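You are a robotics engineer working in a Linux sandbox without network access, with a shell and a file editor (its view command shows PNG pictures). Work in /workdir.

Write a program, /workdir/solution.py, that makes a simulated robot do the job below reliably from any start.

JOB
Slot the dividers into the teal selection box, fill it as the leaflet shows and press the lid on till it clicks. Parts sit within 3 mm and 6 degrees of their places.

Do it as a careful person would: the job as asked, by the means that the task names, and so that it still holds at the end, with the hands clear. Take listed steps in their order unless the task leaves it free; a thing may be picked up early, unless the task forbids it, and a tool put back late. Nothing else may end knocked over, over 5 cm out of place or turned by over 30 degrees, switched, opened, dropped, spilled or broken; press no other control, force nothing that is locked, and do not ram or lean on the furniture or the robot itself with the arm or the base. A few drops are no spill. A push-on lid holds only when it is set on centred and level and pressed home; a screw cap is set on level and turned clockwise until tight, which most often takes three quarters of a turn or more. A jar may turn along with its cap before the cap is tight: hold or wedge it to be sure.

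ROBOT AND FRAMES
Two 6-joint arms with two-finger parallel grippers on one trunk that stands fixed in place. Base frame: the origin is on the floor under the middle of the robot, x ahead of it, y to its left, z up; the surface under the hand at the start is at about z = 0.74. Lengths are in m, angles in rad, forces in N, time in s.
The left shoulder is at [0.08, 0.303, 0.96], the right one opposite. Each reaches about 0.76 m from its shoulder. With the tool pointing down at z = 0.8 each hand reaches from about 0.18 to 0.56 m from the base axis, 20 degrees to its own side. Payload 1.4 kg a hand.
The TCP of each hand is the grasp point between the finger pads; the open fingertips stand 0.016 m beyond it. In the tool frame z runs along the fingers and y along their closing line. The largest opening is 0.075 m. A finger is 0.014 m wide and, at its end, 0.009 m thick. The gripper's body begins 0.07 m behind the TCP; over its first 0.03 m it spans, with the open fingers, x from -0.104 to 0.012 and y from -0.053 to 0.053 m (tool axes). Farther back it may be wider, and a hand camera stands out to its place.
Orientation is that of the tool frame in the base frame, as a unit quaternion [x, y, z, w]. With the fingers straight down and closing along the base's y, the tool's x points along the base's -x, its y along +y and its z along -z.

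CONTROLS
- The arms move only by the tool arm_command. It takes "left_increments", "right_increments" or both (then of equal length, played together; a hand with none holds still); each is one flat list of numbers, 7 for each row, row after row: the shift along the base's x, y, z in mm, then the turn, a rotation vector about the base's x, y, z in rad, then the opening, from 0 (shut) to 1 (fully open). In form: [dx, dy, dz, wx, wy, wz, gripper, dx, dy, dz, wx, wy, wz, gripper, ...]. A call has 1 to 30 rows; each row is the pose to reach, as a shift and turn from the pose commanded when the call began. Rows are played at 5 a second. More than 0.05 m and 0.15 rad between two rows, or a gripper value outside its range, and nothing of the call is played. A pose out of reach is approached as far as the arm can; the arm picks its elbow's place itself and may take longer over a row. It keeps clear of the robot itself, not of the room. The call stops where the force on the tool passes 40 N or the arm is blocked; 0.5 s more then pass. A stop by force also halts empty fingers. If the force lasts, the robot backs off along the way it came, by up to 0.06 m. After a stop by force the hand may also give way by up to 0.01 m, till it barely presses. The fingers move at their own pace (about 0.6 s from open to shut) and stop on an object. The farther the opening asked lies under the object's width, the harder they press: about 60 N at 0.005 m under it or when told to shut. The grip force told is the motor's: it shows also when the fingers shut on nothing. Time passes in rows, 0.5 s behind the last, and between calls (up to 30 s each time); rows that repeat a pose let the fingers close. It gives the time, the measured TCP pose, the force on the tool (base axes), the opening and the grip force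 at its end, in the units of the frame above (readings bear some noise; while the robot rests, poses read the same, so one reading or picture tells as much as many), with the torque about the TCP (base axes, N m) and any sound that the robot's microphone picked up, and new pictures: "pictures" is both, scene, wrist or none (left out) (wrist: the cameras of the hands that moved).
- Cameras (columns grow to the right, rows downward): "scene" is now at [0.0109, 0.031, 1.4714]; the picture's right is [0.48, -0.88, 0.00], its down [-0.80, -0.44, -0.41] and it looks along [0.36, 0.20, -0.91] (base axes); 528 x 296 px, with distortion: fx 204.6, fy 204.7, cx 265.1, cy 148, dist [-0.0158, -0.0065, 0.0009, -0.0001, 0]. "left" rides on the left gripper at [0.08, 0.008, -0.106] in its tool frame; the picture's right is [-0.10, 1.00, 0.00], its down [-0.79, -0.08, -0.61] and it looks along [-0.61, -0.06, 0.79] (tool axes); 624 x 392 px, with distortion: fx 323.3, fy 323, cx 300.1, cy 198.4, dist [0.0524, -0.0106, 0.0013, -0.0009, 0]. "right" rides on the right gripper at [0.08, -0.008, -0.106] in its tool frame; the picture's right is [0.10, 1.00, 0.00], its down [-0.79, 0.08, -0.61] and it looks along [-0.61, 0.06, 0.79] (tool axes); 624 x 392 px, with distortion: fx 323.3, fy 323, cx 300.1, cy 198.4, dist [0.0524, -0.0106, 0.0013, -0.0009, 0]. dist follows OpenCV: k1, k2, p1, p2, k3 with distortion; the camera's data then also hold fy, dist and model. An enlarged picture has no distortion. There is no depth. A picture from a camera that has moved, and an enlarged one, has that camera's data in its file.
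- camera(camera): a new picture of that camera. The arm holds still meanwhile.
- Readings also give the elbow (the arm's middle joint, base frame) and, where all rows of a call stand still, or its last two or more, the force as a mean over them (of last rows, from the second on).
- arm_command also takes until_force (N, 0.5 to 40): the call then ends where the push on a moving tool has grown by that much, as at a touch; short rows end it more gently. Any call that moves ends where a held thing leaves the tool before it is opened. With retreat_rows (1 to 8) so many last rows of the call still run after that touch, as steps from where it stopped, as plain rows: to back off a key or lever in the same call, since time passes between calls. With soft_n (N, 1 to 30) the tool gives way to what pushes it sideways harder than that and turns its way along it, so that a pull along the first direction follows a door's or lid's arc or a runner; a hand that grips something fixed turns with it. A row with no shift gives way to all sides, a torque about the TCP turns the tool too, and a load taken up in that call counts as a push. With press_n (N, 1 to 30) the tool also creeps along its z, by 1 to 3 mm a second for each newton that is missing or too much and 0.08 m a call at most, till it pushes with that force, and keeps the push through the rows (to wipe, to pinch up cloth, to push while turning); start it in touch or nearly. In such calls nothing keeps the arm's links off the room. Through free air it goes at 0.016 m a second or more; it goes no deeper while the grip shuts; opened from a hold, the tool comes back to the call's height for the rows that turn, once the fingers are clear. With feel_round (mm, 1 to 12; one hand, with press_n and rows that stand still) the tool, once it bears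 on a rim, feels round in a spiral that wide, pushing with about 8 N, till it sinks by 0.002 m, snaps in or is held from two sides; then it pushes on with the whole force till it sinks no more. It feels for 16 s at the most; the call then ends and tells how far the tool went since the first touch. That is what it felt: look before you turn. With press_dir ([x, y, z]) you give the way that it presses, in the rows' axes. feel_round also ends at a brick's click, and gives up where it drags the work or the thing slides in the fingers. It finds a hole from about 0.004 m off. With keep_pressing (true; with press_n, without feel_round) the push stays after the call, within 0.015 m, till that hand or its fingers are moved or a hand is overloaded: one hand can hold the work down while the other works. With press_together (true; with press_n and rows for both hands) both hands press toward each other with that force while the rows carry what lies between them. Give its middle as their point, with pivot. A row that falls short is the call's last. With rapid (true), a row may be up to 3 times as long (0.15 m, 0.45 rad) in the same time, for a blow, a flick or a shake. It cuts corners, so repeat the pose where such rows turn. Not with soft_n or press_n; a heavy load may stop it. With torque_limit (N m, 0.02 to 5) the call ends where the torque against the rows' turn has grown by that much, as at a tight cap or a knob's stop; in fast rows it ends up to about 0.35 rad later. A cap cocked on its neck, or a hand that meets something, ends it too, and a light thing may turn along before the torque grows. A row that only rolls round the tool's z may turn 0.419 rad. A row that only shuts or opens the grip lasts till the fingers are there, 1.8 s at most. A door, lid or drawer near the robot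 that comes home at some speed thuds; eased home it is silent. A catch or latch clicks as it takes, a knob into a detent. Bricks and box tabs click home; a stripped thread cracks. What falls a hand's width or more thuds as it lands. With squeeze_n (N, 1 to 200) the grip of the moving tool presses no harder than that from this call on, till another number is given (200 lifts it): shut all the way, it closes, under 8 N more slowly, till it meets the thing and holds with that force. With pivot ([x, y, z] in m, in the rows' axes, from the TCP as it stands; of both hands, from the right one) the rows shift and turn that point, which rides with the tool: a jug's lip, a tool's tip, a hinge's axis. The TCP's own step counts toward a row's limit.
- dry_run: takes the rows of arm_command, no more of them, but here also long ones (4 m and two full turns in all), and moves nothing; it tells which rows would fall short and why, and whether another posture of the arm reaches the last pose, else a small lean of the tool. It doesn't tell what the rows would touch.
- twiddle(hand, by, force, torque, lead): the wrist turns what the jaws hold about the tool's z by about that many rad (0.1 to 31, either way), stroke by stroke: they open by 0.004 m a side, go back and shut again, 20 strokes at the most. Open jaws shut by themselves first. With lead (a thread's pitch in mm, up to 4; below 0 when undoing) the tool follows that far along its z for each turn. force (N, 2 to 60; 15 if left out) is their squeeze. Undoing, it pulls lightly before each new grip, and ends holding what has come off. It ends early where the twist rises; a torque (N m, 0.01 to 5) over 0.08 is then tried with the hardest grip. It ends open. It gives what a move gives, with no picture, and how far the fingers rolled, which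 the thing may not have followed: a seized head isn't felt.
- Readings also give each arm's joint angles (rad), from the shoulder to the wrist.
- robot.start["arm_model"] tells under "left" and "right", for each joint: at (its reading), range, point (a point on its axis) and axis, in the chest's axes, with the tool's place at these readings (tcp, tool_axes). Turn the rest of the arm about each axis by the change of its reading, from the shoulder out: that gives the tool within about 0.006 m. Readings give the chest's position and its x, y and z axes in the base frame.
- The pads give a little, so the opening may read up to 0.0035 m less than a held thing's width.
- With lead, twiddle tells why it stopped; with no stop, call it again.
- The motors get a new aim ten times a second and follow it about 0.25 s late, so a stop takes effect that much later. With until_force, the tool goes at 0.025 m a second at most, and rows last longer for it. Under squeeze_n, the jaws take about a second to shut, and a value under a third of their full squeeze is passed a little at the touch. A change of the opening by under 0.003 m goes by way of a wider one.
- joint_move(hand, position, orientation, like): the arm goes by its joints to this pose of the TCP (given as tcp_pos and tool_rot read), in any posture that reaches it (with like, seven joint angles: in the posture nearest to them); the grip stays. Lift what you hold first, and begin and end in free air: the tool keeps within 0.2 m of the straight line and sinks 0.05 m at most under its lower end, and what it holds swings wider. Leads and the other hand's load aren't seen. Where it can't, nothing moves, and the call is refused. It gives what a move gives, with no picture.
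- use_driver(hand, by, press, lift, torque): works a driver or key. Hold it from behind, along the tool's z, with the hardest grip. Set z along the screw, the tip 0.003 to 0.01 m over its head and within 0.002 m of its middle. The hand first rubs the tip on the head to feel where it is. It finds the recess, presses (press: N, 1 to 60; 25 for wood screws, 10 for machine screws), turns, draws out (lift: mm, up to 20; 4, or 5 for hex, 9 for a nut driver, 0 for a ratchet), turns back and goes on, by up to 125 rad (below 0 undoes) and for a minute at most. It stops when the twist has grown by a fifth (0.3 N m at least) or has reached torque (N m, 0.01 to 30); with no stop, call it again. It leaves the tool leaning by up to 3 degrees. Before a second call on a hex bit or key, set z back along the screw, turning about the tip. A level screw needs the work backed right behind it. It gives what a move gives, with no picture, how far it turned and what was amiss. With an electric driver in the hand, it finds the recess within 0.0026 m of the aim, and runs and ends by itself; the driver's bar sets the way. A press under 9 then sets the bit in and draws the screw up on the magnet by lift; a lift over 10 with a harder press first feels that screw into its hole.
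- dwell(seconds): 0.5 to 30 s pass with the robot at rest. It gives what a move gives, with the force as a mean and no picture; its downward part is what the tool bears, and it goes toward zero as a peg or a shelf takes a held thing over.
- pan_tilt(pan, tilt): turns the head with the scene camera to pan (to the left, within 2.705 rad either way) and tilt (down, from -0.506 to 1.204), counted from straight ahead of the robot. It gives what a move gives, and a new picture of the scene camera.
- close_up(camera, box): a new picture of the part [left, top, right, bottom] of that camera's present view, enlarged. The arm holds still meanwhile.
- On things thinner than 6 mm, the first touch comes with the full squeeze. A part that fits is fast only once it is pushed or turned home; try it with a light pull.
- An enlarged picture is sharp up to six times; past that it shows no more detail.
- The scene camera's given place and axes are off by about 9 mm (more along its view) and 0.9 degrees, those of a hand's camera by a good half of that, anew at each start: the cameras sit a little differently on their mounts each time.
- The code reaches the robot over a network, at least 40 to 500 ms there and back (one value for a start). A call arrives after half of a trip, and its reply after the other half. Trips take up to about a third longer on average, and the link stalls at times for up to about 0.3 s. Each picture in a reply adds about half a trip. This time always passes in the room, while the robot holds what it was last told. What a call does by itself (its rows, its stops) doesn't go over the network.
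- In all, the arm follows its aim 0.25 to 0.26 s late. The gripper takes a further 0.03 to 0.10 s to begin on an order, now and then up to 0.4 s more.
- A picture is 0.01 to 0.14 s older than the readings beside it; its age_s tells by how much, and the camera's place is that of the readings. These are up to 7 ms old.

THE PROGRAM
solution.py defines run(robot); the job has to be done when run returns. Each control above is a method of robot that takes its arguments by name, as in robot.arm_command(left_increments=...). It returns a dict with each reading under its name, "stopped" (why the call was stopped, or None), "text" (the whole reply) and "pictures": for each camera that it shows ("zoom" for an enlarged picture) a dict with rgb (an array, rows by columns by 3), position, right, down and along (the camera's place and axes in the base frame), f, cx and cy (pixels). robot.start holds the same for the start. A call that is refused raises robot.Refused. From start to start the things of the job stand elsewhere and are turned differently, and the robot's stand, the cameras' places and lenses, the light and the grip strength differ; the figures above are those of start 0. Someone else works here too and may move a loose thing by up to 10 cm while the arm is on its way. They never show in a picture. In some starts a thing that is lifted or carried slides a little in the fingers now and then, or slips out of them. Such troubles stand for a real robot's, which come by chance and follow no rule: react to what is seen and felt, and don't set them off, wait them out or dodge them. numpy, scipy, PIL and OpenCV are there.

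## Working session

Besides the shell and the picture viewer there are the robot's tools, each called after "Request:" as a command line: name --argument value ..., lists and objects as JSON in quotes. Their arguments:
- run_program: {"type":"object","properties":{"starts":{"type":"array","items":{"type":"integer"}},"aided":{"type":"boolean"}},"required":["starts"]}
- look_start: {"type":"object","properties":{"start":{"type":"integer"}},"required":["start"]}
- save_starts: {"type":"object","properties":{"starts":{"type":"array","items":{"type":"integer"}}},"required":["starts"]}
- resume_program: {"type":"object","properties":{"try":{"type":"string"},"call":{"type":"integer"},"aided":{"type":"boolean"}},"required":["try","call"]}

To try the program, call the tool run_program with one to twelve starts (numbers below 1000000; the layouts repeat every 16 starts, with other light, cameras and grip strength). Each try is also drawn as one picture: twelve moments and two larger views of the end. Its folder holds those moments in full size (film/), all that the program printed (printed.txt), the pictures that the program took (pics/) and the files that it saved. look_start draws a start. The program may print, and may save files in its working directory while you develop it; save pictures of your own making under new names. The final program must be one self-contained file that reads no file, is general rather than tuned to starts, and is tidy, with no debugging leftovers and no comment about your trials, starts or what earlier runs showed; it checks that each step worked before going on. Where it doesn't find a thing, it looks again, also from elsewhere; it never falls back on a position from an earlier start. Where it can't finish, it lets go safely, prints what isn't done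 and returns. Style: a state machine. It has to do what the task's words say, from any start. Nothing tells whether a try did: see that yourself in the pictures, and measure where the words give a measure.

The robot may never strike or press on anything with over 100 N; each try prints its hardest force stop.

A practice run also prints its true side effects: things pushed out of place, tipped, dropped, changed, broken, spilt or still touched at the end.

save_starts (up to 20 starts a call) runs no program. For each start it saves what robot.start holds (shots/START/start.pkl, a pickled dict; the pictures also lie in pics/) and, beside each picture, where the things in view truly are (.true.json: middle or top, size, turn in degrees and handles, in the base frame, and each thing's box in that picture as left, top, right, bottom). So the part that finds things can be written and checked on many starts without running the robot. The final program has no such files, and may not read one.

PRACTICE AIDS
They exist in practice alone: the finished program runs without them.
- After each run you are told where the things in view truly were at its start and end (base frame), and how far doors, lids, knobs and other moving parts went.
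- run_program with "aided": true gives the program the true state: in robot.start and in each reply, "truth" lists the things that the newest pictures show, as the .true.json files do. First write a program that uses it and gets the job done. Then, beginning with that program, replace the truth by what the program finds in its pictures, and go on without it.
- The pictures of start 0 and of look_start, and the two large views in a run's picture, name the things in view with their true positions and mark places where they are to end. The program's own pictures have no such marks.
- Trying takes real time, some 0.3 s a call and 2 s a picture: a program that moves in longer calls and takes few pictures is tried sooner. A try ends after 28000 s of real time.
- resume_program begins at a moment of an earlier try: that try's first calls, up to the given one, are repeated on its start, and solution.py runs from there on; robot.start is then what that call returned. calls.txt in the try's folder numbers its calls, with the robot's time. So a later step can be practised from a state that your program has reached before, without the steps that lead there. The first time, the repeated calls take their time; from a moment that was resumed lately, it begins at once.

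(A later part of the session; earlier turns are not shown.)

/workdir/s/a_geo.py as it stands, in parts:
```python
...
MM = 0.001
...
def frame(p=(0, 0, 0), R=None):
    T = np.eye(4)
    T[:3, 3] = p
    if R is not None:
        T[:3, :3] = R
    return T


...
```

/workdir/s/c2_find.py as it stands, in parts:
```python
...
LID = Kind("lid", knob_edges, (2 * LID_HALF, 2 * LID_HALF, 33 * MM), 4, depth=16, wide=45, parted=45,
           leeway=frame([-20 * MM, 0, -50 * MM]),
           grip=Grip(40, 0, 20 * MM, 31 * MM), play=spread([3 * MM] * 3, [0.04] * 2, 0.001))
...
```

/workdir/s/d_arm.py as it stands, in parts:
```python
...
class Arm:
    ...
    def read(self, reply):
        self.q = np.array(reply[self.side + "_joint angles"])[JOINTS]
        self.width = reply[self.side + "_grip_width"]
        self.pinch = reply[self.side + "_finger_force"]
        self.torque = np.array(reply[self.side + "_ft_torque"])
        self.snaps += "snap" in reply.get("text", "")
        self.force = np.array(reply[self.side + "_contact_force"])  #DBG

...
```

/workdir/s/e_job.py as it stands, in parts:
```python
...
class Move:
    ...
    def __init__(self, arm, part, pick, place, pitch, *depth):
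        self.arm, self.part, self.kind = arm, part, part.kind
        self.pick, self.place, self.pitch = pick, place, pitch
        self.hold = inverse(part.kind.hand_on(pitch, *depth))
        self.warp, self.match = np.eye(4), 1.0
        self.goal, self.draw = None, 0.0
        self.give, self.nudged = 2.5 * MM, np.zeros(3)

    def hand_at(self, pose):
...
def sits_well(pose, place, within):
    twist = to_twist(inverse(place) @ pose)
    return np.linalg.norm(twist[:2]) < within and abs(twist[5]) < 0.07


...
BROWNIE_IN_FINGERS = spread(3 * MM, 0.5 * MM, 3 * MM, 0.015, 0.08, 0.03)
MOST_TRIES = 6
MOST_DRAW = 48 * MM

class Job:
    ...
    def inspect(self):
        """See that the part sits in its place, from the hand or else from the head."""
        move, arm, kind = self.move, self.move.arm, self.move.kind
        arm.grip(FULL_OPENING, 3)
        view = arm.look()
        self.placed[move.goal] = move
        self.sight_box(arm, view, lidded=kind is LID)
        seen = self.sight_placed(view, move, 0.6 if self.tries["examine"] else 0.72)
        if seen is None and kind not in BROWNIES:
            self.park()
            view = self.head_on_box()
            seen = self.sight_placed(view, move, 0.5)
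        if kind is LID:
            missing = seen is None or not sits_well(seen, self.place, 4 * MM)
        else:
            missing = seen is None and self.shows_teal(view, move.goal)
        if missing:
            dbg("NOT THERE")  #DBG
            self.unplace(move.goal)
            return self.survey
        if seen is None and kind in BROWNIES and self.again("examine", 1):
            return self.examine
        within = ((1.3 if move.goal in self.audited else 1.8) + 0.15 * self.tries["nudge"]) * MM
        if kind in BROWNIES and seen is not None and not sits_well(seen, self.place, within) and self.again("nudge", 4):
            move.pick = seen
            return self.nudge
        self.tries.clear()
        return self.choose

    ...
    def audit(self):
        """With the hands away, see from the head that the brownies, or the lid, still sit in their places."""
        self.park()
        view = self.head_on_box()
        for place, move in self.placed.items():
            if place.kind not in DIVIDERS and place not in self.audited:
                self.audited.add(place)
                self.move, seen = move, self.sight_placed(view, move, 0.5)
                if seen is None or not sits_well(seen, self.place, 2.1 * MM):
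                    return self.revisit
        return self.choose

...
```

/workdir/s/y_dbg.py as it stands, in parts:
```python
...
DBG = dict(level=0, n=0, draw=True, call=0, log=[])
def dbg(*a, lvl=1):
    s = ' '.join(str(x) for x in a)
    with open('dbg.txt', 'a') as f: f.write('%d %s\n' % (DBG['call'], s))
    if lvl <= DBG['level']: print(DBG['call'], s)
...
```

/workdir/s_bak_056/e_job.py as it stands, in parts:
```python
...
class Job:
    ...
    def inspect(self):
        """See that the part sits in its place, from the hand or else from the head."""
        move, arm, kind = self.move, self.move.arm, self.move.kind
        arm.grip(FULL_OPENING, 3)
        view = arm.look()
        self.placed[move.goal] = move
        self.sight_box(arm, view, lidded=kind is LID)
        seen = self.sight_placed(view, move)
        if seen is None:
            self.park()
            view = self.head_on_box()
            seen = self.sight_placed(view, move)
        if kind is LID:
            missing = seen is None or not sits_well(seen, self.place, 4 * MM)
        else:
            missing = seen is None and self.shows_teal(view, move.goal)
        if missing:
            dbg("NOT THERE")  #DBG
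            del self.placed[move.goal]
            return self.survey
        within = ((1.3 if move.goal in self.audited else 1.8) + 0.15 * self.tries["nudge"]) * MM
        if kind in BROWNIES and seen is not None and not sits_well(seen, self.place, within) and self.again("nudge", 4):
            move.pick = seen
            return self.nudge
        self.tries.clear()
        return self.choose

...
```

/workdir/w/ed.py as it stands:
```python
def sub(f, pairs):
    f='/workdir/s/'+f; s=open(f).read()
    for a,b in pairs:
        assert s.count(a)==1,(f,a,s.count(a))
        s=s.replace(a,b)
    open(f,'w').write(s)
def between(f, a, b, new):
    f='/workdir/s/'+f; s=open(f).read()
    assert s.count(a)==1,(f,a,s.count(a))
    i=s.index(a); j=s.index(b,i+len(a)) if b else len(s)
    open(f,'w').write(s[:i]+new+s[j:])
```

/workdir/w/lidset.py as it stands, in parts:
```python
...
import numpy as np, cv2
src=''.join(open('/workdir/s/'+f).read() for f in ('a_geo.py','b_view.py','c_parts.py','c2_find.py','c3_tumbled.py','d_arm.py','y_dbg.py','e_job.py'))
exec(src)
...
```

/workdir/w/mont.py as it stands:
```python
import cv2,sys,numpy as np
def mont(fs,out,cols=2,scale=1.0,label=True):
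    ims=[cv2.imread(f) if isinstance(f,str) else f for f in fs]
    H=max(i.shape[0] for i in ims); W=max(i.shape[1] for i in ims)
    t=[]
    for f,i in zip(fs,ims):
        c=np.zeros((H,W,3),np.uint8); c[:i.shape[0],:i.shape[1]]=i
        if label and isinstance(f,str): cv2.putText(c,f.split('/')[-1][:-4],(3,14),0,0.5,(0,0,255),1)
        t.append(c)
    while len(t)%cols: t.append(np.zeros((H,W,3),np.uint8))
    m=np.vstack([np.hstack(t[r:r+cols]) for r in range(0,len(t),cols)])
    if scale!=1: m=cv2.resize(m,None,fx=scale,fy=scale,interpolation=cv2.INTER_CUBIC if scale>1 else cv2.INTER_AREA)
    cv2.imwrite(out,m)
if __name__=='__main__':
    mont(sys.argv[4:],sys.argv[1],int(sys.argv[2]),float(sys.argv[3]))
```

```bash
cd /workdir && python3 - <<'P'
import sys; sys.path.insert(0,'w')
from ed import *
sub('e_job.py',[("""        self.give, self.nudged = 2.5 * MM, np.zeros(3)
""","""        self.give, self.nudged, self.off_by_head = 2.5 * MM, np.zeros(3), None
"""),
("""MOST_TRIES = 6
""","""# The head's say against the hand's on where a part sits: it judges best across its line of sight.
HEAD_WEIGHTS = np.array([0.3, 0.6, 0])
MOST_TRIES = 6
"""),
("""        if kind is LID:
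            missing = seen is None""","""        if seen is not None and move.off_by_head is not None:
            seen = frame((move.off_by_head - (seen - self.place)[:3, 3]) * HEAD_WEIGHTS) @ seen
            dbg("blended", (seen - self.place)[:2, 3] * 1000)  #DBG
        move.off_by_head = None
        if kind is LID:
            missing = seen is None"""),
("""                if seen is None or not sits_well(seen, self.place, 2.1 * MM):
                    return self.revisit
""","""                if seen is None:
                    return self.revisit
                if not sits_well(seen, self.place, 2.1 * MM):
                    move.off_by_head = (seen - self.place)[:3, 3]
                    return self.revisit
""")])
P
grep -n "def inspect" -A36 s/e_job.py; for d in runs/06[09]_* runs/05[56]_*; do python3 - $d <<'P'
import sys,re
L=open(sys.argv[1]+'/dbg.txt').read().split('\n'); st=None; last=None; prev=None
for l in L:
    m=re.match(r'\d+ -- (\w+)',l)
    if m: prev,st=st,m[1]; continue
    if ' placed ' in l:
        if st=='audit': last=l
        elif last and prev=='revisit':
            f=lambda x:' '.join(x.split('world')[1].split())
            print(sys.argv[1][5:], l.split()[2], 'head',f(last),'| hand',f(l)); last=None
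P
done
```

```text
844:    def inspect(self):
845-        """See that the part sits in its place, from the hand or else from the head."""
846-        move, arm, kind = self.move, self.move.arm, self.move.kind
847-        arm.grip(FULL_OPENING, 3)
848-        view = arm.look()
849-        self.placed[move.goal] = move
850-        self.sight_box(arm, view, lidded=kind is LID)
851-        seen = self.sight_placed(view, move, 0.6 if self.tries["examine"] else 0.72)
852-        if seen is None and kind not in BROWNIES:
853-            self.park()
854-            view = self.head_on_box()
855-            seen = self.sight_placed(view, move, 0.5)
856-        if seen is not None and move.off_by_head is not None:
857-            seen = frame((move.off_by_head - (seen - self.place)[:3, 3]) * HEAD_WEIGHTS) @ seen
858-            dbg("blended", (seen - self.place)[:2, 3] * 1000)  #DBG
859-        move.off_by_head = None
860-        if kind is LID:
861-            missing = seen is None or not sits_well(seen, self.place, 4 * MM)
862-        else:
863-            missing = seen is None and self.shows_teal(view, move.goal)
864-        if missing:
865-            dbg("NOT THERE")  #DBG
866-            self.unplace(move.goal)
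867-            return self.survey
868-        if seen is None and kind in BROWNIES and self.again("examine", 1):
869-            return self.examine
870-        within = ((1.3 if move.goal in self.audited else 1.8) + 0.15 * self.tries["nudge"]) * MM
871-        if kind in BROWNIES and seen is not None and not sits_well(seen, self.place, within) and self.again("nudge", 4):
872-            move.pick = seen
873-            return self.nudge
874-        self.tries.clear()
875-        return self.choose
876-
877-    def unplace(self, place):
878-        del self.placed[place]
879-        self.audited.discard(place)
880-
060_start275 toffee head [1.8 1.1] -0.1 deg share 0.73 | hand [-0.1 1.4] -0.2 deg share 1.00
060_start277 toffee head [ 0.6 -2.6] 0.3 deg share 0.93 | hand [ 1.3 -1.4] 0.3 deg share 0.97
060_start277 toffee head [ 1.5 -0.1] -0.2 deg share 0.46 | hand [ 0.2 -0.5] 0.0 deg share 0.85
060_start280 toffee head [2.1 1.2] 0.2 deg share 0.75 | hand [0.8 1.1] 0.3 deg share 0.97
069_start299 toffee head [0.6 2.1] 0.5 deg share 1.00 | hand [0.2 1.7] 0.5 deg share 0.82
069_start320 toffee head [2.1 0.6] -0.4 deg share 0.61 | hand [-0.2 0.8] -0.6 deg share 0.86
069_start321 pistach head [0.1 2.5] 0.0 deg share 1.00 | hand [-0. 0.7] 0.1 deg share 1.00
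069_start322 toffee head [ 2.1 -0.3] -0.1 deg share 0.78 | hand [ 0.4 -0.2] -0.2 deg share 0.97
069_start322 toffee head [-1.4 1.9] 0.6 deg share 1.00 | hand [-1.2 2. ] 0.6 deg share 1.00
069_start322 toffee head [ 2. -1.] -0.4 deg share 0.71 | hand [-0.2 -0.9] -0.4 deg share 0.97
069_start323 toffee head [2.5 0.7] -0.2 deg share 0.73 | hand [0.6 0.4] -0.2 deg share 0.94
069_start332 toffee head [1.6 0.5] 0.4 deg share 0.44 | hand [ 0.2 -0.6] -0.2 deg share 0.92
069_start335 pistach head [ 1.9 -1.4] -0.3 deg share 1.00 | hand [ 1.5 -1.4] -0.3 deg share 1.00
055_start248 toffee head [2.4 1.8] 0.2 deg share 0.75 | hand [0.5 1.7] -0.1 deg share 0.99
055_start248 toffee head [1.9 0.9] 0.2 deg share 0.78 | hand [ 0.5 -1. ] -0.4 deg share 0.79
055_start249 toffee head [0.5 2.3] 1.0 deg share 0.74 | hand [-0.2 1.2] 0.2 deg share 0.81
055_start256 toffee head [ 2.5 -0.2] 0.3 deg share 0.79 | hand [ 0.6 -0.1] -0.0 deg share 1.00
055_start257 pistach head [1.6 1.5] 0.2 deg share 1.00 | hand [1.3 1. ] 0.2 deg share 1.00
056_start260 raspber head [ 3.4 -0.5] 0.2 deg share 0.73 | hand [ 1.2 -0.6] 0.2 deg share 0.99
056_start260 toffee head [ 1. -0.] -0.1 deg share 0.47 | hand [-0.2 0. ] -0.0 deg share 1.00
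056_start262 raspber head [2.2 0.4] 0.2 deg share 0.60 | hand [-0.3 0.5] 0.3 deg share 1.00
056_start262 toffee head [-1.6 -2.1] -0.4 deg share 0.82 | hand [-1. -1.] -0.9 deg share 0.82
056_start263 toffee head [ 1.8 -0.2] -0.1 deg share 0.46 | hand [0.3 0.3] -0.0 deg share 1.00
056_start264 raspber head [ 2.4 -0.3] 0.1 deg share 0.83 | hand [ 2.1 -0.1] 0.1 deg share 0.82
056_start265 toffee head [1.3 1.7] 0.2 deg share 0.61 | hand [-0.4 2.1] -0.2 deg share 0.96
056_start269 toffee head [1.3 0.5] 0.1 deg share 0.47 | hand [-0.3 1.5] 0.3 deg share 0.82
056_start270 pistach head [ 5.6 -5.3] -0.6 deg share 0.52 | hand [-2.4 -0.7] 0.9 deg share 0.37
```

```bash
cd /workdir && cat final.sh && ./final.sh && wc -l solution.py && diff <(cat final_065.py) solution.py
```

```text
#!/bin/bash
# final.sh: the program without its debugging
cd /workdir/s
python3 - <<'P'
import re
parts=[open(f).read().strip('\n') for f in ('a_geo.py','b_view.py','c_parts.py','c2_find.py','c3_tumbled.py','d_arm.py','e_job.py')]
lines=[l for l in '\n\n\n'.join(parts).split('\n') if '#DBG' not in l]
open('/workdir/solution.py','w').write('\n'.join(lines).rstrip('\n')+'\n')
P
cd /workdir; python3 w/lint.py; grep -n -i "dbg\|pickle\|open(" solution.py; wc -l solution.py
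undefined set()
attrs {'self.layers', 'kind.dot_radius', 'self.foods', 'kind.foods', 'kind.layers', 'self.__dict__', 'self.STEP', 'self.dots', 'kind.dots', 'kind.leeway', 'plan.STEP', 'self.dot_radius'}
unused {'_'}
2163 solution.py
2163 solution.py
445a446,447
>     # How far beyond its place, down and towards the robot, the soft arm must be free to aim as it presses.
>     leeway = np.eye(4)
488a491
>            leeway=frame([-20 * MM, 0, -50 * MM]),
1219c1222
<         self.give, self.nudged = 2.5 * MM, np.zeros(3)
---
>         self.give, self.nudged, self.off_by_head = 2.5 * MM, np.zeros(3), None
1282,1283c1285,1286
<             def strain(pose):
<                 low = arm.strain(pose @ hand)
---
>             def strain(pose, leeway=np.eye(4)):
>                 low = arm.strain(leeway @ pose @ hand)
1290c1293
<             places = [(30 * short + strain(raised(T, short)), short, T) for short, T in places]
---
>             places = [(30 * short + strain(raised(T, short), kind.leeway), short, T) for short, T in places]
1390a1394,1395
> # The head's say against the hand's on where a part sits: it judges best across its line of sight.
> HEAD_WEIGHTS = np.array([0.3, 0.6, 0])
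1870c1875,1876
<             strain = max(arm.strain(move.hand_at(raised(place, height))) for height in (short, 0.05))
---
>             poses = move.kind.leeway @ raised(place, short), raised(place, 0.05)
>             strain = max(arm.strain(move.hand_at(pose)) for pose in poses)
2020a2027,2029
>         if seen is not None and move.off_by_head is not None:
>             seen = frame((move.off_by_head - (seen - self.place)[:3, 3]) * HEAD_WEIGHTS) @ seen
>         move.off_by_head = None
2084c2093,2096
<                 if seen is None or not sits_well(seen, self.place, 2.1 * MM):
---
>                 if seen is None:
>                     return self.revisit
>                 if not sits_well(seen, self.place, 2.1 * MM):
>                     move.off_by_head = (seen - self.place)[:3, 3]
```

Request:
run_program --starts '[324,325,326,327,328,329,330,331,340,341,342,343]'

```text
start 324: the program ran to its end; ended at 923 s after 661 calls; force stops 0; side effects: none; picture: runs/070_start324/film.png
truly, at the start (base frame, m): cream divider middle [0.302, -0.12, 0.759], turned -96.0 degrees; cream divider middle [0.334, -0.124, 0.759], turned -96.0 degrees; cream divider middle [0.367, -0.127, 0.759], turned -96.0 degrees; cream divider middle [0.4, -0.13, 0.759], turned -96.0 degrees; raspberry brownie middle [0.385, 0.324, 0.759], turned 85.0 degrees; toffee brownie middle [0.34, 0.46, 0.759], turned 152.0 degrees; toffee brownie middle [0.421, 0.482, 0.759], turned -84.0 degrees; toffee brownie middle [0.507, 0.471, 0.759], turned -86.0 degrees; toffee brownie middle [0.515, 0.4, 0.759], turned -81.0 degrees; pistachio blondie middle [0.363, 0.385, 0.759], turned -88.0 degrees; pistachio blondie middle [0.442, 0.419, 0.759], turned -22.0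 degrees; pistachio blondie middle [0.446, 0.322, 0.759], turned -86.0 degrees; pistachio blondie middle [0.522, 0.33, 0.759], turned -81.0 degrees; clear lid middle [0.551, -0.167, 0.756], turned -96.0 degrees; teal selection box middle [0.39, 0.085, 0.765], turned -90.0 degrees; pink tip cover middle [0.346, 0.61, 0.761], turned -90.0 degrees
truly, at the end (base frame, m): cream divider middle [0.418, 0.085, 0.761], turned -90.0 degrees; cream divider middle [0.365, 0.085, 0.761], turned -90.0 degrees; cream divider middle [0.391, 0.111, 0.761], turned -180.0 degrees; cream divider middle [0.392, 0.058, 0.761], turned -180.0 degrees; raspberry brownie middle [0.391, 0.084, 0.765], turned 90.0 degrees; toffee brownie middle [0.443, 0.084, 0.765], turned 180.0 degrees; toffee brownie middle [0.339, 0.084, 0.765], turned -90.0 degrees; toffee brownie middle [0.39, 0.136, 0.765], turned -90.0 degrees; toffee brownie middle [0.391, 0.032, 0.765], turned -90.0 degrees; pistachio blondie middle [0.442, 0.032, 0.765], turned -90.0 degrees; pistachio blondie middle [0.339, 0.135, 0.765], turned 0.0 degrees; pistachio blondie middle [0.443, 0.136, 0.765], turned -90.0 degrees; pistachio blondie middle [0.338, 0.032, 0.765], turned -90.0 degrees; clear lid middle [0.391, 0.085, 0.793], turned 0.0 degrees; pink tip cover middle [0.346, 0.61, 0.761], turned -90.0 degrees; brownie tray middle [0.439, 0.393, 0.745], turned -84.0 degrees
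The box is filled and its lid is on.

start 325: the program ran to its end; ended at 967 s after 627 calls; force stops 0; side effects: none; picture: runs/070_start325/film.png
truly, at the start (base frame, m): cream divider middle [0.289, -0.148, 0.759], turned -91.0 degrees; cream divider middle [0.322, -0.149, 0.759], turned -91.0 degrees; cream divider middle [0.355, -0.149, 0.759], turned -91.0 degrees; cream divider middle [0.388, -0.15, 0.759], turned -91.0 degrees; raspberry brownie middle [0.339, 0.28, 0.759], turned -81.0 degrees; toffee brownie middle [0.324, 0.422, 0.759], turned -88.0 degrees; toffee brownie middle [0.399, 0.43, 0.759], turned -83.0 degrees; toffee brownie middle [0.475, 0.438, 0.759], turned -86.0 degrees; toffee brownie middle [0.482, 0.367, 0.759], turned -81.0 degrees; pistachio blondie middle [0.345, 0.351, 0.759], turned 169.0 degrees; pistachio blondie middle [0.407, 0.359, 0.759], turned -83.0 degrees; pistachio blondie middle [0.414, 0.288, 0.759], turned -86.0 degrees; pistachio blondie middle [0.49, 0.296, 0.759], turned -81.0 degrees; clear lid middle [0.537, -0.149, 0.756], turned -159.0 degrees; brownie tray middle [0.407, 0.359, 0.745], turned -84.0 degrees; teal selection box middle [0.39, 0.085, 0.765], turned -90.0 degrees
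truly, at the end (base frame, m): cream divider middle [0.418, 0.086, 0.761], turned -90.0 degrees; cream divider middle [0.365, 0.086, 0.761], turned -90.0 degrees; cream divider middle [0.391, 0.06, 0.761], turned -180.0 degrees; cream divider middle [0.391, 0.112, 0.761], turned -180.0 degrees; raspberry brownie middle [0.39, 0.086, 0.765], turned -90.0 degrees; toffee brownie middle [0.443, 0.086, 0.765], turned -90.0 degrees; toffee brownie middle [0.339, 0.086, 0.765], turned 90.0 degrees; toffee brownie middle [0.391, 0.138, 0.765], turned -91.0 degrees; toffee brownie middle [0.391, 0.034, 0.765], turned -90.0 degrees; pistachio blondie middle [0.34, 0.138, 0.765], turned 180.0 degrees; pistachio blondie middle [0.442, 0.138, 0.765], turned -90.0 degrees; pistachio blondie middle [0.443, 0.034, 0.765], turned -90.0 degrees; pistachio blondie middle [0.339, 0.035, 0.765], turned -91.0 degrees; clear lid middle [0.391, 0.086, 0.793], turned -90.0 degrees; pink tip cover middle [0.346, 0.61, 0.761], turned -90.0 degrees; brownie tray middle [0.407, 0.359, 0.745], turned -84.0 degrees
The box is filled and its lid is on.

start 326: the program ran to its end; ended at 844 s after 609 calls; force stops 0; side effects: none; picture: runs/070_start326/film.png
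truly, at the start (base frame, m): cream divider middle [0.309, -0.319, 0.759], turned -85.0 degrees; cream divider middle [0.341, -0.316, 0.759], turned -85.0 degrees; cream divider middle [0.374, -0.313, 0.759], turned -85.0 degrees; cream divider middle [0.407, -0.31, 0.759], turned -85.0 degrees; raspberry brownie middle [0.374, 0.093, 0.759], turned -65.0 degrees; toffee brownie middle [0.32, 0.225, 0.759], turned -72.0 degrees; toffee brownie middle [0.391, 0.254, 0.759], turned -67.0 degrees; toffee brownie middle [0.461, 0.282, 0.759], turned -70.0 degrees; toffee brownie middle [0.507, 0.221, 0.759], turned 102.0 degrees; pistachio blondie middle [0.347, 0.159, 0.759], turned -72.0 degrees; pistachio blondie middle [0.418, 0.188, 0.759], turned -67.0 degrees; pistachio blondie middle [0.444, 0.122, 0.759], turned -70.0 degrees; pistachio blondie middle [0.515, 0.151, 0.759], turned -65.0 degrees; clear lid middle [0.525, -0.36, 0.756], turned -90.0 degrees; teal selection box middle [0.39, -0.115, 0.765], turned -90.0 degrees; divider rack middle [0.358, -0.314, 0.748], turned -85.0 degrees
truly, at the end (base frame, m): cream divider middle [0.364, -0.115, 0.761], turned -90.0 degrees; cream divider middle [0.416, -0.115, 0.761], turned -90.0 degrees; cream divider middle [0.39, -0.142, 0.761], turned 0.0 degrees; cream divider middle [0.39, -0.089, 0.761], turned 0.0 degrees; raspberry brownie middle [0.39, -0.115, 0.765], turned -90.0 degrees; toffee brownie middle [0.338, -0.114, 0.765], turned -90.0 degrees; toffee brownie middle [0.444, -0.115, 0.765], turned -90.0 degrees; toffee brownie middle [0.389, -0.062, 0.765], turned -89.0 degrees; toffee brownie middle [0.389, -0.167, 0.765], turned 90.0 degrees; pistachio blondie middle [0.441, -0.166, 0.765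], turned -89.0 degrees; pistachio blondie middle [0.336, -0.064, 0.765], turned -90.0 degrees; pistachio blondie middle [0.337, -0.168, 0.765], turned -90.0 degrees; pistachio blondie middle [0.442, -0.064, 0.765], turned -90.0 degrees; clear lid middle [0.39, -0.115, 0.793], turned -90.0 degrees; pink tip cover middle [0.346, 0.41, 0.761], turned -90.0 degrees; white screw ring middle [0.346, 0.47, 0.753], turned -90.0 degrees
The box is filled and its lid is on.

start 327: the program ran to its end; ended at 988 s after 539 calls; force stops 0; side effects: none; picture: runs/070_start327/film.png
truly, at the start (base frame, m): 
truly, at the end (base frame, m): cream divider middle [0.314, -0.115, 0.761], turned -90.0 degrees; cream divider middle [0.367, -0.115, 0.761], turned -90.0 degrees; cream divider middle [0.341, -0.141, 0.761], turned -179.0 degrees; cream divider middle [0.341, -0.089, 0.761], turned -180.0 degrees; raspberry brownie middle [0.34, -0.115, 0.765], turned -90.0 degrees; toffee brownie middle [0.393, -0.115, 0.765], turned -90.0 degrees; toffee brownie middle [0.34, -0.062, 0.765], turned -90.0 degrees; toffee brownie middle [0.34, -0.169, 0.765], turned -180.0 degrees; toffee brownie middle [0.288, -0.116, 0.765], turned 0.0 degrees; pistachio blondie middle [0.289, -0.167, 0.765], turned -90.0 degrees; pistachio blondie middle [0.287, -0.063, 0.765], turned -180.0 degrees; pistachio blondie middle [0.392, -0.167, 0.765], turned -90.0 degrees; pistachio blondie middle [0.393, -0.063, 0.765], turned -90.0 degrees; clear lid middle [0.34, -0.115, 0.793], turned -90.0 degrees; pink tip cover middle [0.296, 0.41, 0.761], turned -90.0 degrees; steel star nozzle middle [0.295, 0.53, 0.76], turned -90.0 degrees
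The box is filled and its lid is on.

start 328: the program ran to its end; ended at 999 s after 544 calls; force stops 0; side effects: none; picture: runs/070_start328/film.png
truly, at the start (base frame, m): cream divider middle [0.209, -0.256, 0.759], turned -89.0 degrees; cream divider middle [0.242, -0.255, 0.759], turned -89.0 degrees; cream divider middle [0.275, -0.255, 0.759], turned -89.0 degrees; cream divider middle [0.308, -0.254, 0.759], turned -89.0 degrees; raspberry brownie middle [0.325, 0.152, 0.759], turned -92.0 degrees; toffee brownie middle [0.349, 0.277, 0.759], turned 94.0 degrees; toffee brownie middle [0.413, 0.287, 0.759], turned -94.0 degrees; toffee brownie middle [0.504, 0.29, 0.759], turned 147.0 degrees; toffee brownie middle [0.483, 0.21, 0.759], turned -92.0 degrees; pistachio blondie middle [0.308, 0.219, 0.759], turned 3.0 degrees; pistachio blondie middle [0.407, 0.216, 0.759], turned -94.0 degrees; pistachio blondie middle [0.409, 0.131, 0.759], turned 13.0 degrees; pistachio blondie middle [0.477, 0.139, 0.759], turned -92.0 degrees; clear lid middle [0.461, -0.258, 0.756], turned -86.0 degrees; teal selection box middle [0.29, -0.015, 0.765], turned -90.0 degrees; brownie tray middle [0.407, 0.216, 0.745], turned -95.0 degrees
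truly, at the end (base frame, m): cream divider middle [0.263, -0.015, 0.761], turned -90.0 degrees; cream divider middle [0.316, -0.016, 0.761], turned -90.0 degrees; cream divider middle [0.29, 0.011, 0.761], turned 0.0 degrees; cream divider middle [0.29, -0.042, 0.761], turned 0.0 degrees; raspberry brownie middle [0.29, -0.016, 0.765], turned -90.0 degrees; toffee brownie middle [0.289, 0.037, 0.765], turned 90.0 degrees; toffee brownie middle [0.342, -0.017, 0.765], turned -90.0 degrees; toffee brownie middle [0.238, -0.016, 0.765], turned 89.0 degrees; toffee brownie middle [0.289, -0.068, 0.765], turned -90.0 degrees; pistachio blondie middle [0.237, -0.068, 0.765], turned 0.0 degrees; pistachio blondie middle [0.238, 0.036, 0.765], turned -90.0 degrees; pistachio blondie middle [0.342, 0.036, 0.765], turned 0.0 degrees; pistachio blondie middle [0.341, -0.067, 0.765], turned -90.0 degrees; clear lid middle [0.29, -0.016, 0.793], turned -90.0 degrees; orange tip cover middle [0.309, 0.51, 0.761], turned -90.0 degrees; pink tip cover middle [0.246, 0.51, 0.761], turned -90.0 degrees
The box is filled and its lid is on.

start 329: the program ran to its end; ended at 824 s after 534 calls; force stops 0; side effects: none; picture: runs/070_start329/film.png
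truly, at the start (base frame, m): 
truly, at the end (base frame, m): cream divider middle [0.418, -0.014, 0.761], turned -90.0 degrees; cream divider middle [0.365, -0.014, 0.761], turned -90.0 degrees; cream divider middle [0.391, 0.013, 0.761], turned 180.0 degrees; cream divider middle [0.391, -0.04, 0.761], turned 180.0 degrees; raspberry brownie middle [0.39, -0.014, 0.765], turned -90.0 degrees; toffee brownie middle [0.34, -0.014, 0.765], turned -90.0 degrees; toffee brownie middle [0.444, -0.014, 0.765], turned -90.0 degrees; toffee brownie middle [0.391, 0.039, 0.765], turned -180.0 degrees; toffee brownie middle [0.391, -0.066, 0.765], turned -90.0 degrees; pistachio blondie middle [0.339, 0.038, 0.765], turned -90.0 degrees; pistachio blondie middle [0.444, 0.038, 0.765], turned -90.0 degrees; pistachio blondie middle [0.339, -0.066, 0.765], turned 180.0 degrees; pistachio blondie middle [0.443, -0.067, 0.765], turned -90.0 degrees; clear lid middle [0.391, -0.014, 0.793], turned -90.0 degrees; pink tip cover middle [0.346, 0.51, 0.761], turned -90.0 degrees; orange tip cover middle [0.409, 0.51, 0.761], turned -90.0 degrees
The box is filled and its lid is on.

start 330: the program ran to its end; ended at 868 s after 603 calls; force stops 0; side effects: none; picture: runs/070_start330/film.png
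truly, at the start (base frame, m): cream divider middle [0.29, -0.237, 0.759], turned -94.0 degrees; cream divider middle [0.323, -0.239, 0.759], turned -94.0 degrees; cream divider middle [0.356, -0.241, 0.759], turned -94.0 degrees; cream divider middle [0.389, -0.244, 0.759], turned -94.0 degrees; raspberry brownie middle [0.391, 0.245, 0.759], turned -73.0 degrees; toffee brownie middle [0.322, 0.392, 0.759], turned -74.0 degrees; toffee brownie middle [0.394, 0.418, 0.759], turned -69.0 degrees; toffee brownie middle [0.483, 0.446, 0.759], turned 51.0 degrees; toffee brownie middle [0.497, 0.372, 0.759], turned -58.0 degrees; pistachio blondie middle [0.346, 0.325, 0.759], turned -74.0 degrees; pistachio blondie middle [0.418, 0.351, 0.759], turned -69.0 degrees; pistachio blondie middle [0.442, 0.284, 0.759], turned -72.0 degrees; pistachio blondie middle [0.513, 0.309, 0.759], turned -67.0 degrees; clear lid middle [0.515, -0.195, 0.756], turned -89.0 degrees; teal selection box middle [0.39, 0.035, 0.765], turned -90.0 degrees; pink tip cover middle [0.346, 0.56, 0.761], turned -90.0 degrees
truly, at the end (base frame, m): cream divider middle [0.364, 0.034, 0.761], turned -90.0 degrees; cream divider middle [0.417, 0.034, 0.761], turned -90.0 degrees; cream divider middle [0.39, 0.008, 0.761], turned -180.0 degrees; cream divider middle [0.39, 0.061, 0.761], turned -180.0 degrees; raspberry brownie middle [0.39, 0.034, 0.765], turned -90.0 degrees; toffee brownie middle [0.39, -0.017, 0.765], turned -90.0 degrees; toffee brownie middle [0.443, 0.035, 0.765], turned -90.0 degrees; toffee brownie middle [0.337, 0.035, 0.765], turned 89.0 degrees; toffee brownie middle [0.39, 0.088, 0.765], turned 0.0 degrees; pistachio blondie middle [0.337, -0.019, 0.765], turned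 -90.0 degrees; pistachio blondie middle [0.338, 0.086, 0.765], turned -90.0 degrees; pistachio blondie middle [0.443, -0.017, 0.765], turned -90.0 degrees; pistachio blondie middle [0.442, 0.086, 0.765], turned -90.0 degrees; clear lid middle [0.39, 0.034, 0.793], turned -90.0 degrees; pink tip cover middle [0.346, 0.56, 0.761], turned -90.0 degrees; orange tip cover middle [0.409, 0.56, 0.761], turned -90.0 degrees
The box is filled and its lid is on.

start 331: the program ran to its end; ended at 834 s after 455 calls; force stops 0; side effects: none; picture: runs/070_start331/film.png
truly, at the start (base frame, m): cream divider middle [0.293, -0.303, 0.759], turned -77.0 degrees; cream divider middle [0.325, -0.296, 0.759], turned -77.0 degrees; cream divider middle [0.358, -0.288, 0.759], turned -77.0 degrees; cream divider middle [0.39, -0.281, 0.759], turned -77.0 degrees; raspberry brownie middle [0.39, 0.164, 0.759], turned -85.0 degrees; toffee brownie middle [0.386, 0.306, 0.759], turned -92.0 degrees; toffee brownie middle [0.449, 0.298, 0.759], turned -20.0 degrees; toffee brownie middle [0.537, 0.324, 0.759], turned -151.0 degrees; toffee brownie middle [0.522, 0.237, 0.759], turned 169.0 degrees; pistachio blondie middle [0.388, 0.235, 0.759], turned -92.0 degrees; pistachio blondie middle [0.464, 0.237, 0.759], turned -87.0 degrees; pistachio blondie middle [0.475, 0.159, 0.759], turned -92.0 degrees; pistachio blondie middle [0.542, 0.169, 0.759], turned -85.0 degrees; clear lid middle [0.518, -0.321, 0.756], turned -89.0 degrees; pink tip cover middle [0.346, 0.46, 0.761], turned -90.0 degrees; teal selection box middle [0.39, -0.065, 0.765], turned -90.0 degrees
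truly, at the end (base frame, m): cream divider middle [0.363, -0.064, 0.761], turned -90.0 degrees; cream divider middle [0.416, -0.064, 0.761], turned -90.0 degrees; cream divider middle [0.39, -0.09, 0.761], turned 0.0 degrees; cream divider middle [0.39, -0.037, 0.761], turned 0.0 degrees; raspberry brownie middle [0.39, -0.064, 0.765], turned -90.0 degrees; toffee brownie middle [0.389, -0.117, 0.765], turned -90.0 degrees; toffee brownie middle [0.337, -0.063, 0.765], turned 0.0 degrees; toffee brownie middle [0.39, -0.013, 0.765], turned 90.0 degrees; toffee brownie middle [0.442, -0.064, 0.765], turned -180.0 degrees; pistachio blondie middle [0.337, -0.116, 0.765], turned -90.0 degrees; pistachio blondie middle [0.442, -0.013, 0.765], turned -90.0 degrees; pistachio blondie middle [0.442, -0.117, 0.765], turned -90.0 degrees; pistachio blondie middle [0.336, -0.013, 0.765], turned 180.0 degrees; clear lid middle [0.39, -0.064, 0.793], turned -90.0 degrees; pink tip cover middle [0.346, 0.46, 0.761], turned -90.0 degrees; orange tip cover middle [0.409, 0.46, 0.761], turned -90.0 degrees
The box is filled and its lid is on.

start 340: the program ran to its end; ended at 798 s after 526 calls; force stops 0; side effects: none; picture: runs/070_start340/film.png
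truly, at the start (base frame, m): cream divider middle [0.302, -0.12, 0.759], turned -96.0 degrees; cream divider middle [0.334, -0.124, 0.759], turned -96.0 degrees; cream divider middle [0.367, -0.127, 0.759], turned -96.0 degrees; cream divider middle [0.4, -0.13, 0.759], turned -96.0 degrees; raspberry brownie middle [0.385, 0.324, 0.759], turned 85.0 degrees; toffee brownie middle [0.34, 0.46, 0.759], turned 152.0 degrees; toffee brownie middle [0.421, 0.482, 0.759], turned -84.0 degrees; toffee brownie middle [0.507, 0.471, 0.759], turned -86.0 degrees; toffee brownie middle [0.515, 0.4, 0.759], turned -81.0 degrees; pistachio blondie middle [0.363, 0.385, 0.759], turned -88.0 degrees; pistachio blondie middle [0.442, 0.419, 0.759], turned -22.0 degrees; pistachio blondie middle [0.446, 0.322, 0.759], turned -86.0 degrees; pistachio blondie middle [0.522, 0.33, 0.759], turned -81.0 degrees; clear lid middle [0.551, -0.167, 0.756], turned -96.0 degrees; teal selection box middle [0.39, 0.085, 0.765], turned -90.0 degrees; pink tip cover middle [0.346, 0.61, 0.761], turned -90.0 degrees
truly, at the end (base frame, m): cream divider middle [0.417, 0.086, 0.761], turned -90.0 degrees; cream divider middle [0.364, 0.086, 0.761], turned -90.0 degrees; cream divider middle [0.391, 0.113, 0.761], turned 180.0 degrees; cream divider middle [0.39, 0.06, 0.761], turned -180.0 degrees; raspberry brownie middle [0.391, 0.086, 0.765], turned 90.0 degrees; toffee brownie middle [0.442, 0.086, 0.765], turned -180.0 degrees; toffee brownie middle [0.337, 0.086, 0.765], turned 0.0 degrees; toffee brownie middle [0.389, 0.139, 0.765], turned -90.0 degrees; toffee brownie middle [0.389, 0.034, 0.765], turned -90.0 degrees; pistachio blondie middle [0.339, 0.034, 0.765], turned -90.0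 degrees; pistachio blondie middle [0.338, 0.138, 0.765], turned 0.0 degrees; pistachio blondie middle [0.443, 0.034, 0.765], turned -90.0 degrees; pistachio blondie middle [0.443, 0.138, 0.765], turned -90.0 degrees; clear lid middle [0.39, 0.086, 0.793], turned 0.0 degrees; pink tip cover middle [0.346, 0.61, 0.761], turned -90.0 degrees; brownie tray middle [0.439, 0.393, 0.745], turned -84.0 degrees
The box is filled and its lid is on.

start 341: the program ran to its end; ended at 682 s after 476 calls; force stops 0; side effects: none; picture: runs/070_start341/film.png
truly, at the start (base frame, m): cream divider middle [0.289, -0.148, 0.759], turned -91.0 degrees; cream divider middle [0.322, -0.149, 0.759], turned -91.0 degrees; cream divider middle [0.355, -0.149, 0.759], turned -91.0 degrees; cream divider middle [0.388, -0.15, 0.759], turned -91.0 degrees; raspberry brownie middle [0.339, 0.28, 0.759], turned -81.0 degrees; toffee brownie middle [0.324, 0.422, 0.759], turned -88.0 degrees; toffee brownie middle [0.399, 0.43, 0.759], turned -83.0 degrees; toffee brownie middle [0.475, 0.438, 0.759], turned -86.0 degrees; toffee brownie middle [0.482, 0.367, 0.759], turned -81.0 degrees; pistachio blondie middle [0.345, 0.351, 0.759], turned 169.0 degrees; pistachio blondie middle [0.407, 0.359, 0.759], turned -83.0 degrees; pistachio blondie middle [0.414, 0.288, 0.759], turned -86.0 degrees; pistachio blondie middle [0.49, 0.296, 0.759], turned -81.0 degrees; clear lid middle [0.537, -0.149, 0.756], turned -159.0 degrees; teal selection box middle [0.39, 0.085, 0.765], turned -90.0 degrees; divider rack middle [0.338, -0.149, 0.748], turned -91.0 degrees
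truly, at the end (base frame, m): cream divider middle [0.417, 0.086, 0.761], turned -90.0 degrees; cream divider middle [0.364, 0.086, 0.761], turned -90.0 degrees; cream divider middle [0.39, 0.112, 0.761], turned -180.0 degrees; cream divider middle [0.39, 0.06, 0.761], turned 0.0 degrees; raspberry brownie middle [0.39, 0.085, 0.765], turned -90.0 degrees; toffee brownie middle [0.442, 0.087, 0.765], turned -90.0 degrees; toffee brownie middle [0.338, 0.086, 0.765], turned -90.0 degrees; toffee brownie middle [0.391, 0.138, 0.765], turned -90.0 degrees; toffee brownie middle [0.39, 0.034, 0.765], turned -90.0 degrees; pistachio blondie middle [0.338, 0.138, 0.765], turned 180.0 degrees; pistachio blondie middle [0.442, 0.138, 0.765], turned -90.0 degrees; pistachio blondie middle [0.442, 0.034, 0.765], turned -90.0 degrees; pistachio blondie middle [0.337, 0.033, 0.765], turned -90.0 degrees; clear lid middle [0.39, 0.086, 0.793], turned -90.0 degrees; pink tip cover middle [0.346, 0.61, 0.761], turned -90.0 degrees; brownie tray middle [0.407, 0.359, 0.745], turned -84.0 degrees
The box is filled and its lid is on.

start 342: the program ran to its end; ended at 782 s after 516 calls; force stops 0; side effects: none; picture: runs/070_start342/film.png
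truly, at the start (base frame, m): cream divider middle [0.309, -0.319, 0.759], turned -85.0 degrees; cream divider middle [0.341, -0.316, 0.759], turned -85.0 degrees; cream divider middle [0.374, -0.313, 0.759], turned -85.0 degrees; cream divider middle [0.407, -0.31, 0.759], turned -85.0 degrees; raspberry brownie middle [0.374, 0.093, 0.759], turned -65.0 degrees; toffee brownie middle [0.32, 0.225, 0.759], turned -72.0 degrees; toffee brownie middle [0.391, 0.254, 0.759], turned -67.0 degrees; toffee brownie middle [0.461, 0.282, 0.759], turned -70.0 degrees; toffee brownie middle [0.507, 0.221, 0.759], turned 102.0 degrees; pistachio blondie middle [0.347, 0.159, 0.759], turned -72.0 degrees; pistachio blondie middle [0.418, 0.188, 0.759], turned -67.0 degrees; pistachio blondie middle [0.444, 0.122, 0.759], turned -70.0 degrees; pistachio blondie middle [0.515, 0.151, 0.759], turned -65.0 degrees; clear lid middle [0.525, -0.36, 0.756], turned -90.0 degrees; pink tip cover middle [0.346, 0.41, 0.761], turned -90.0 degrees; white screw ring middle [0.346, 0.47, 0.753], turned -90.0 degrees
truly, at the end (base frame, m): cream divider middle [0.364, -0.116, 0.761], turned -90.0 degrees; cream divider middle [0.417, -0.116, 0.761], turned -90.0 degrees; cream divider middle [0.39, -0.143, 0.761], turned 0.0 degrees; cream divider middle [0.39, -0.09, 0.761], turned 0.0 degrees; raspberry brownie middle [0.391, -0.116, 0.765], turned -90.0 degrees; toffee brownie middle [0.338, -0.116, 0.765], turned -90.0 degrees; toffee brownie middle [0.391, -0.064, 0.765], turned -90.0 degrees; toffee brownie middle [0.443, -0.115, 0.765], turned -90.0 degrees; toffee brownie middle [0.391, -0.169, 0.765], turned 90.0 degrees; pistachio blondie middle [0.442, -0.166, 0.765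], turned -90.0 degrees; pistachio blondie middle [0.337, -0.064, 0.765], turned -90.0 degrees; pistachio blondie middle [0.338, -0.168, 0.765], turned -90.0 degrees; pistachio blondie middle [0.443, -0.065, 0.765], turned -90.0 degrees; clear lid middle [0.39, -0.116, 0.793], turned -90.0 degrees; pink tip cover middle [0.346, 0.41, 0.761], turned -90.0 degrees; white screw ring middle [0.346, 0.47, 0.753], turned -90.0 degrees
The box is filled and its lid is on.

start 343: the program ran to its end; ended at 776 s after 564 calls; force stops 0; side effects: none; picture: runs/070_start343/film.png
truly, at the start (base frame, m): 
truly, at the end (base frame, m): cream divider middle [0.314, -0.115, 0.761], turned -91.0 degrees; cream divider middle [0.366, -0.115, 0.761], turned -91.0 degrees; cream divider middle [0.34, -0.142, 0.761], turned 179.0 degrees; cream divider middle [0.341, -0.089, 0.761], turned 179.0 degrees; raspberry brownie middle [0.34, -0.115, 0.765], turned -91.0 degrees; toffee brownie middle [0.339, -0.062, 0.765], turned -90.0 degrees; toffee brownie middle [0.287, -0.115, 0.765], turned -91.0 degrees; toffee brownie middle [0.338, -0.167, 0.765], turned 179.0 degrees; toffee brownie middle [0.393, -0.116, 0.765], turned -91.0 degrees; pistachio blondie middle [0.287, -0.167, 0.765], turned -90.0 degrees; pistachio blondie middle [0.289, -0.063, 0.765], turned -180.0 degrees; pistachio blondie middle [0.392, -0.167, 0.765], turned -90.0 degrees; pistachio blondie middle [0.394, -0.061, 0.765], turned -90.0 degrees; clear lid middle [0.34, -0.115, 0.793], turned -91.0 degrees; pink tip cover middle [0.296, 0.41, 0.761], turned -90.0 degrees; orange tip cover middle [0.359, 0.41, 0.761], turned -90.0 degrees
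The box is filled and its lid is on.
```

```bash
cd /workdir && cp solution.py final_070.py && rm -rf s_bak_070 && cp -r s s_bak_070 && for r in runs/070_start*; do echo "$r closeups=$(grep -c close_up $r/calls.txt) printed: $(cat $r/printed.txt | tr '\n' '|' | cut -c1-200)"; done; cat w/pre.py; head -20 runs/070_start325/calls.txt
```

```text
runs/070_start324 closeups=17 printed: The box is filled and its lid is on.|
runs/070_start325 closeups=57 printed: The box is filled and its lid is on.|
runs/070_start326 closeups=17 printed: The box is filled and its lid is on.|
runs/070_start327 closeups=15 printed: The box is filled and its lid is on.|
runs/070_start328 closeups=23 printed: The box is filled and its lid is on.|
runs/070_start329 closeups=15 printed: The box is filled and its lid is on.|
runs/070_start330 closeups=47 printed: The box is filled and its lid is on.|
runs/070_start331 closeups=15 printed: The box is filled and its lid is on.|
runs/070_start340 closeups=23 printed: The box is filled and its lid is on.|
runs/070_start341 closeups=23 printed: The box is filled and its lid is on.|
runs/070_start342 closeups=24 printed: The box is filled and its lid is on.|
runs/070_start343 closeups=16 printed: The box is filled and its lid is on.|
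import sys,glob,re,os
sys.path.insert(0,'w')
from mont import mont
out=[]
for run in sys.argv[2:]:
    fs=sorted(glob.glob('runs/%s/pics/*.png'%run), key=lambda f:(int(os.path.basename(f).split('_')[0]),f))
    z=['zoom' in f for f in fs]
    starts=[i for i in range(1,len(fs)-7) if all(z[i:i+8]) and not z[i-1]][1:]
    for i in starts:
        hand=[f for f in fs[:i] if 'zoom' not in f][-4:]+[f for f in fs[i:] if 'zoom' not in f][:1]
        print(run,[os.path.basename(f) for f in hand]); out+=hand
mont(out,sys.argv[1],5,0.45)
1 0.8 s joint_move
2 2.8 s arm_command
3 3.5 s joint_move
4 7.1 s arm_command
5 8.4 s pan_tilt
6 8.6 s close_up
7 12.8 s arm_command
8 12.8 s camera
9 15.7 s arm_command
10 15.7 s camera
11 18.3 s arm_command
12 18.4 s camera
13 21.4 s arm_command
14 21.5 s camera
15 23.9 s arm_command
16 24.0 s camera
17 26.0 s arm_command
18 26.1 s camera
19 33.3 s arm_command
20 38.1 s arm_command
```

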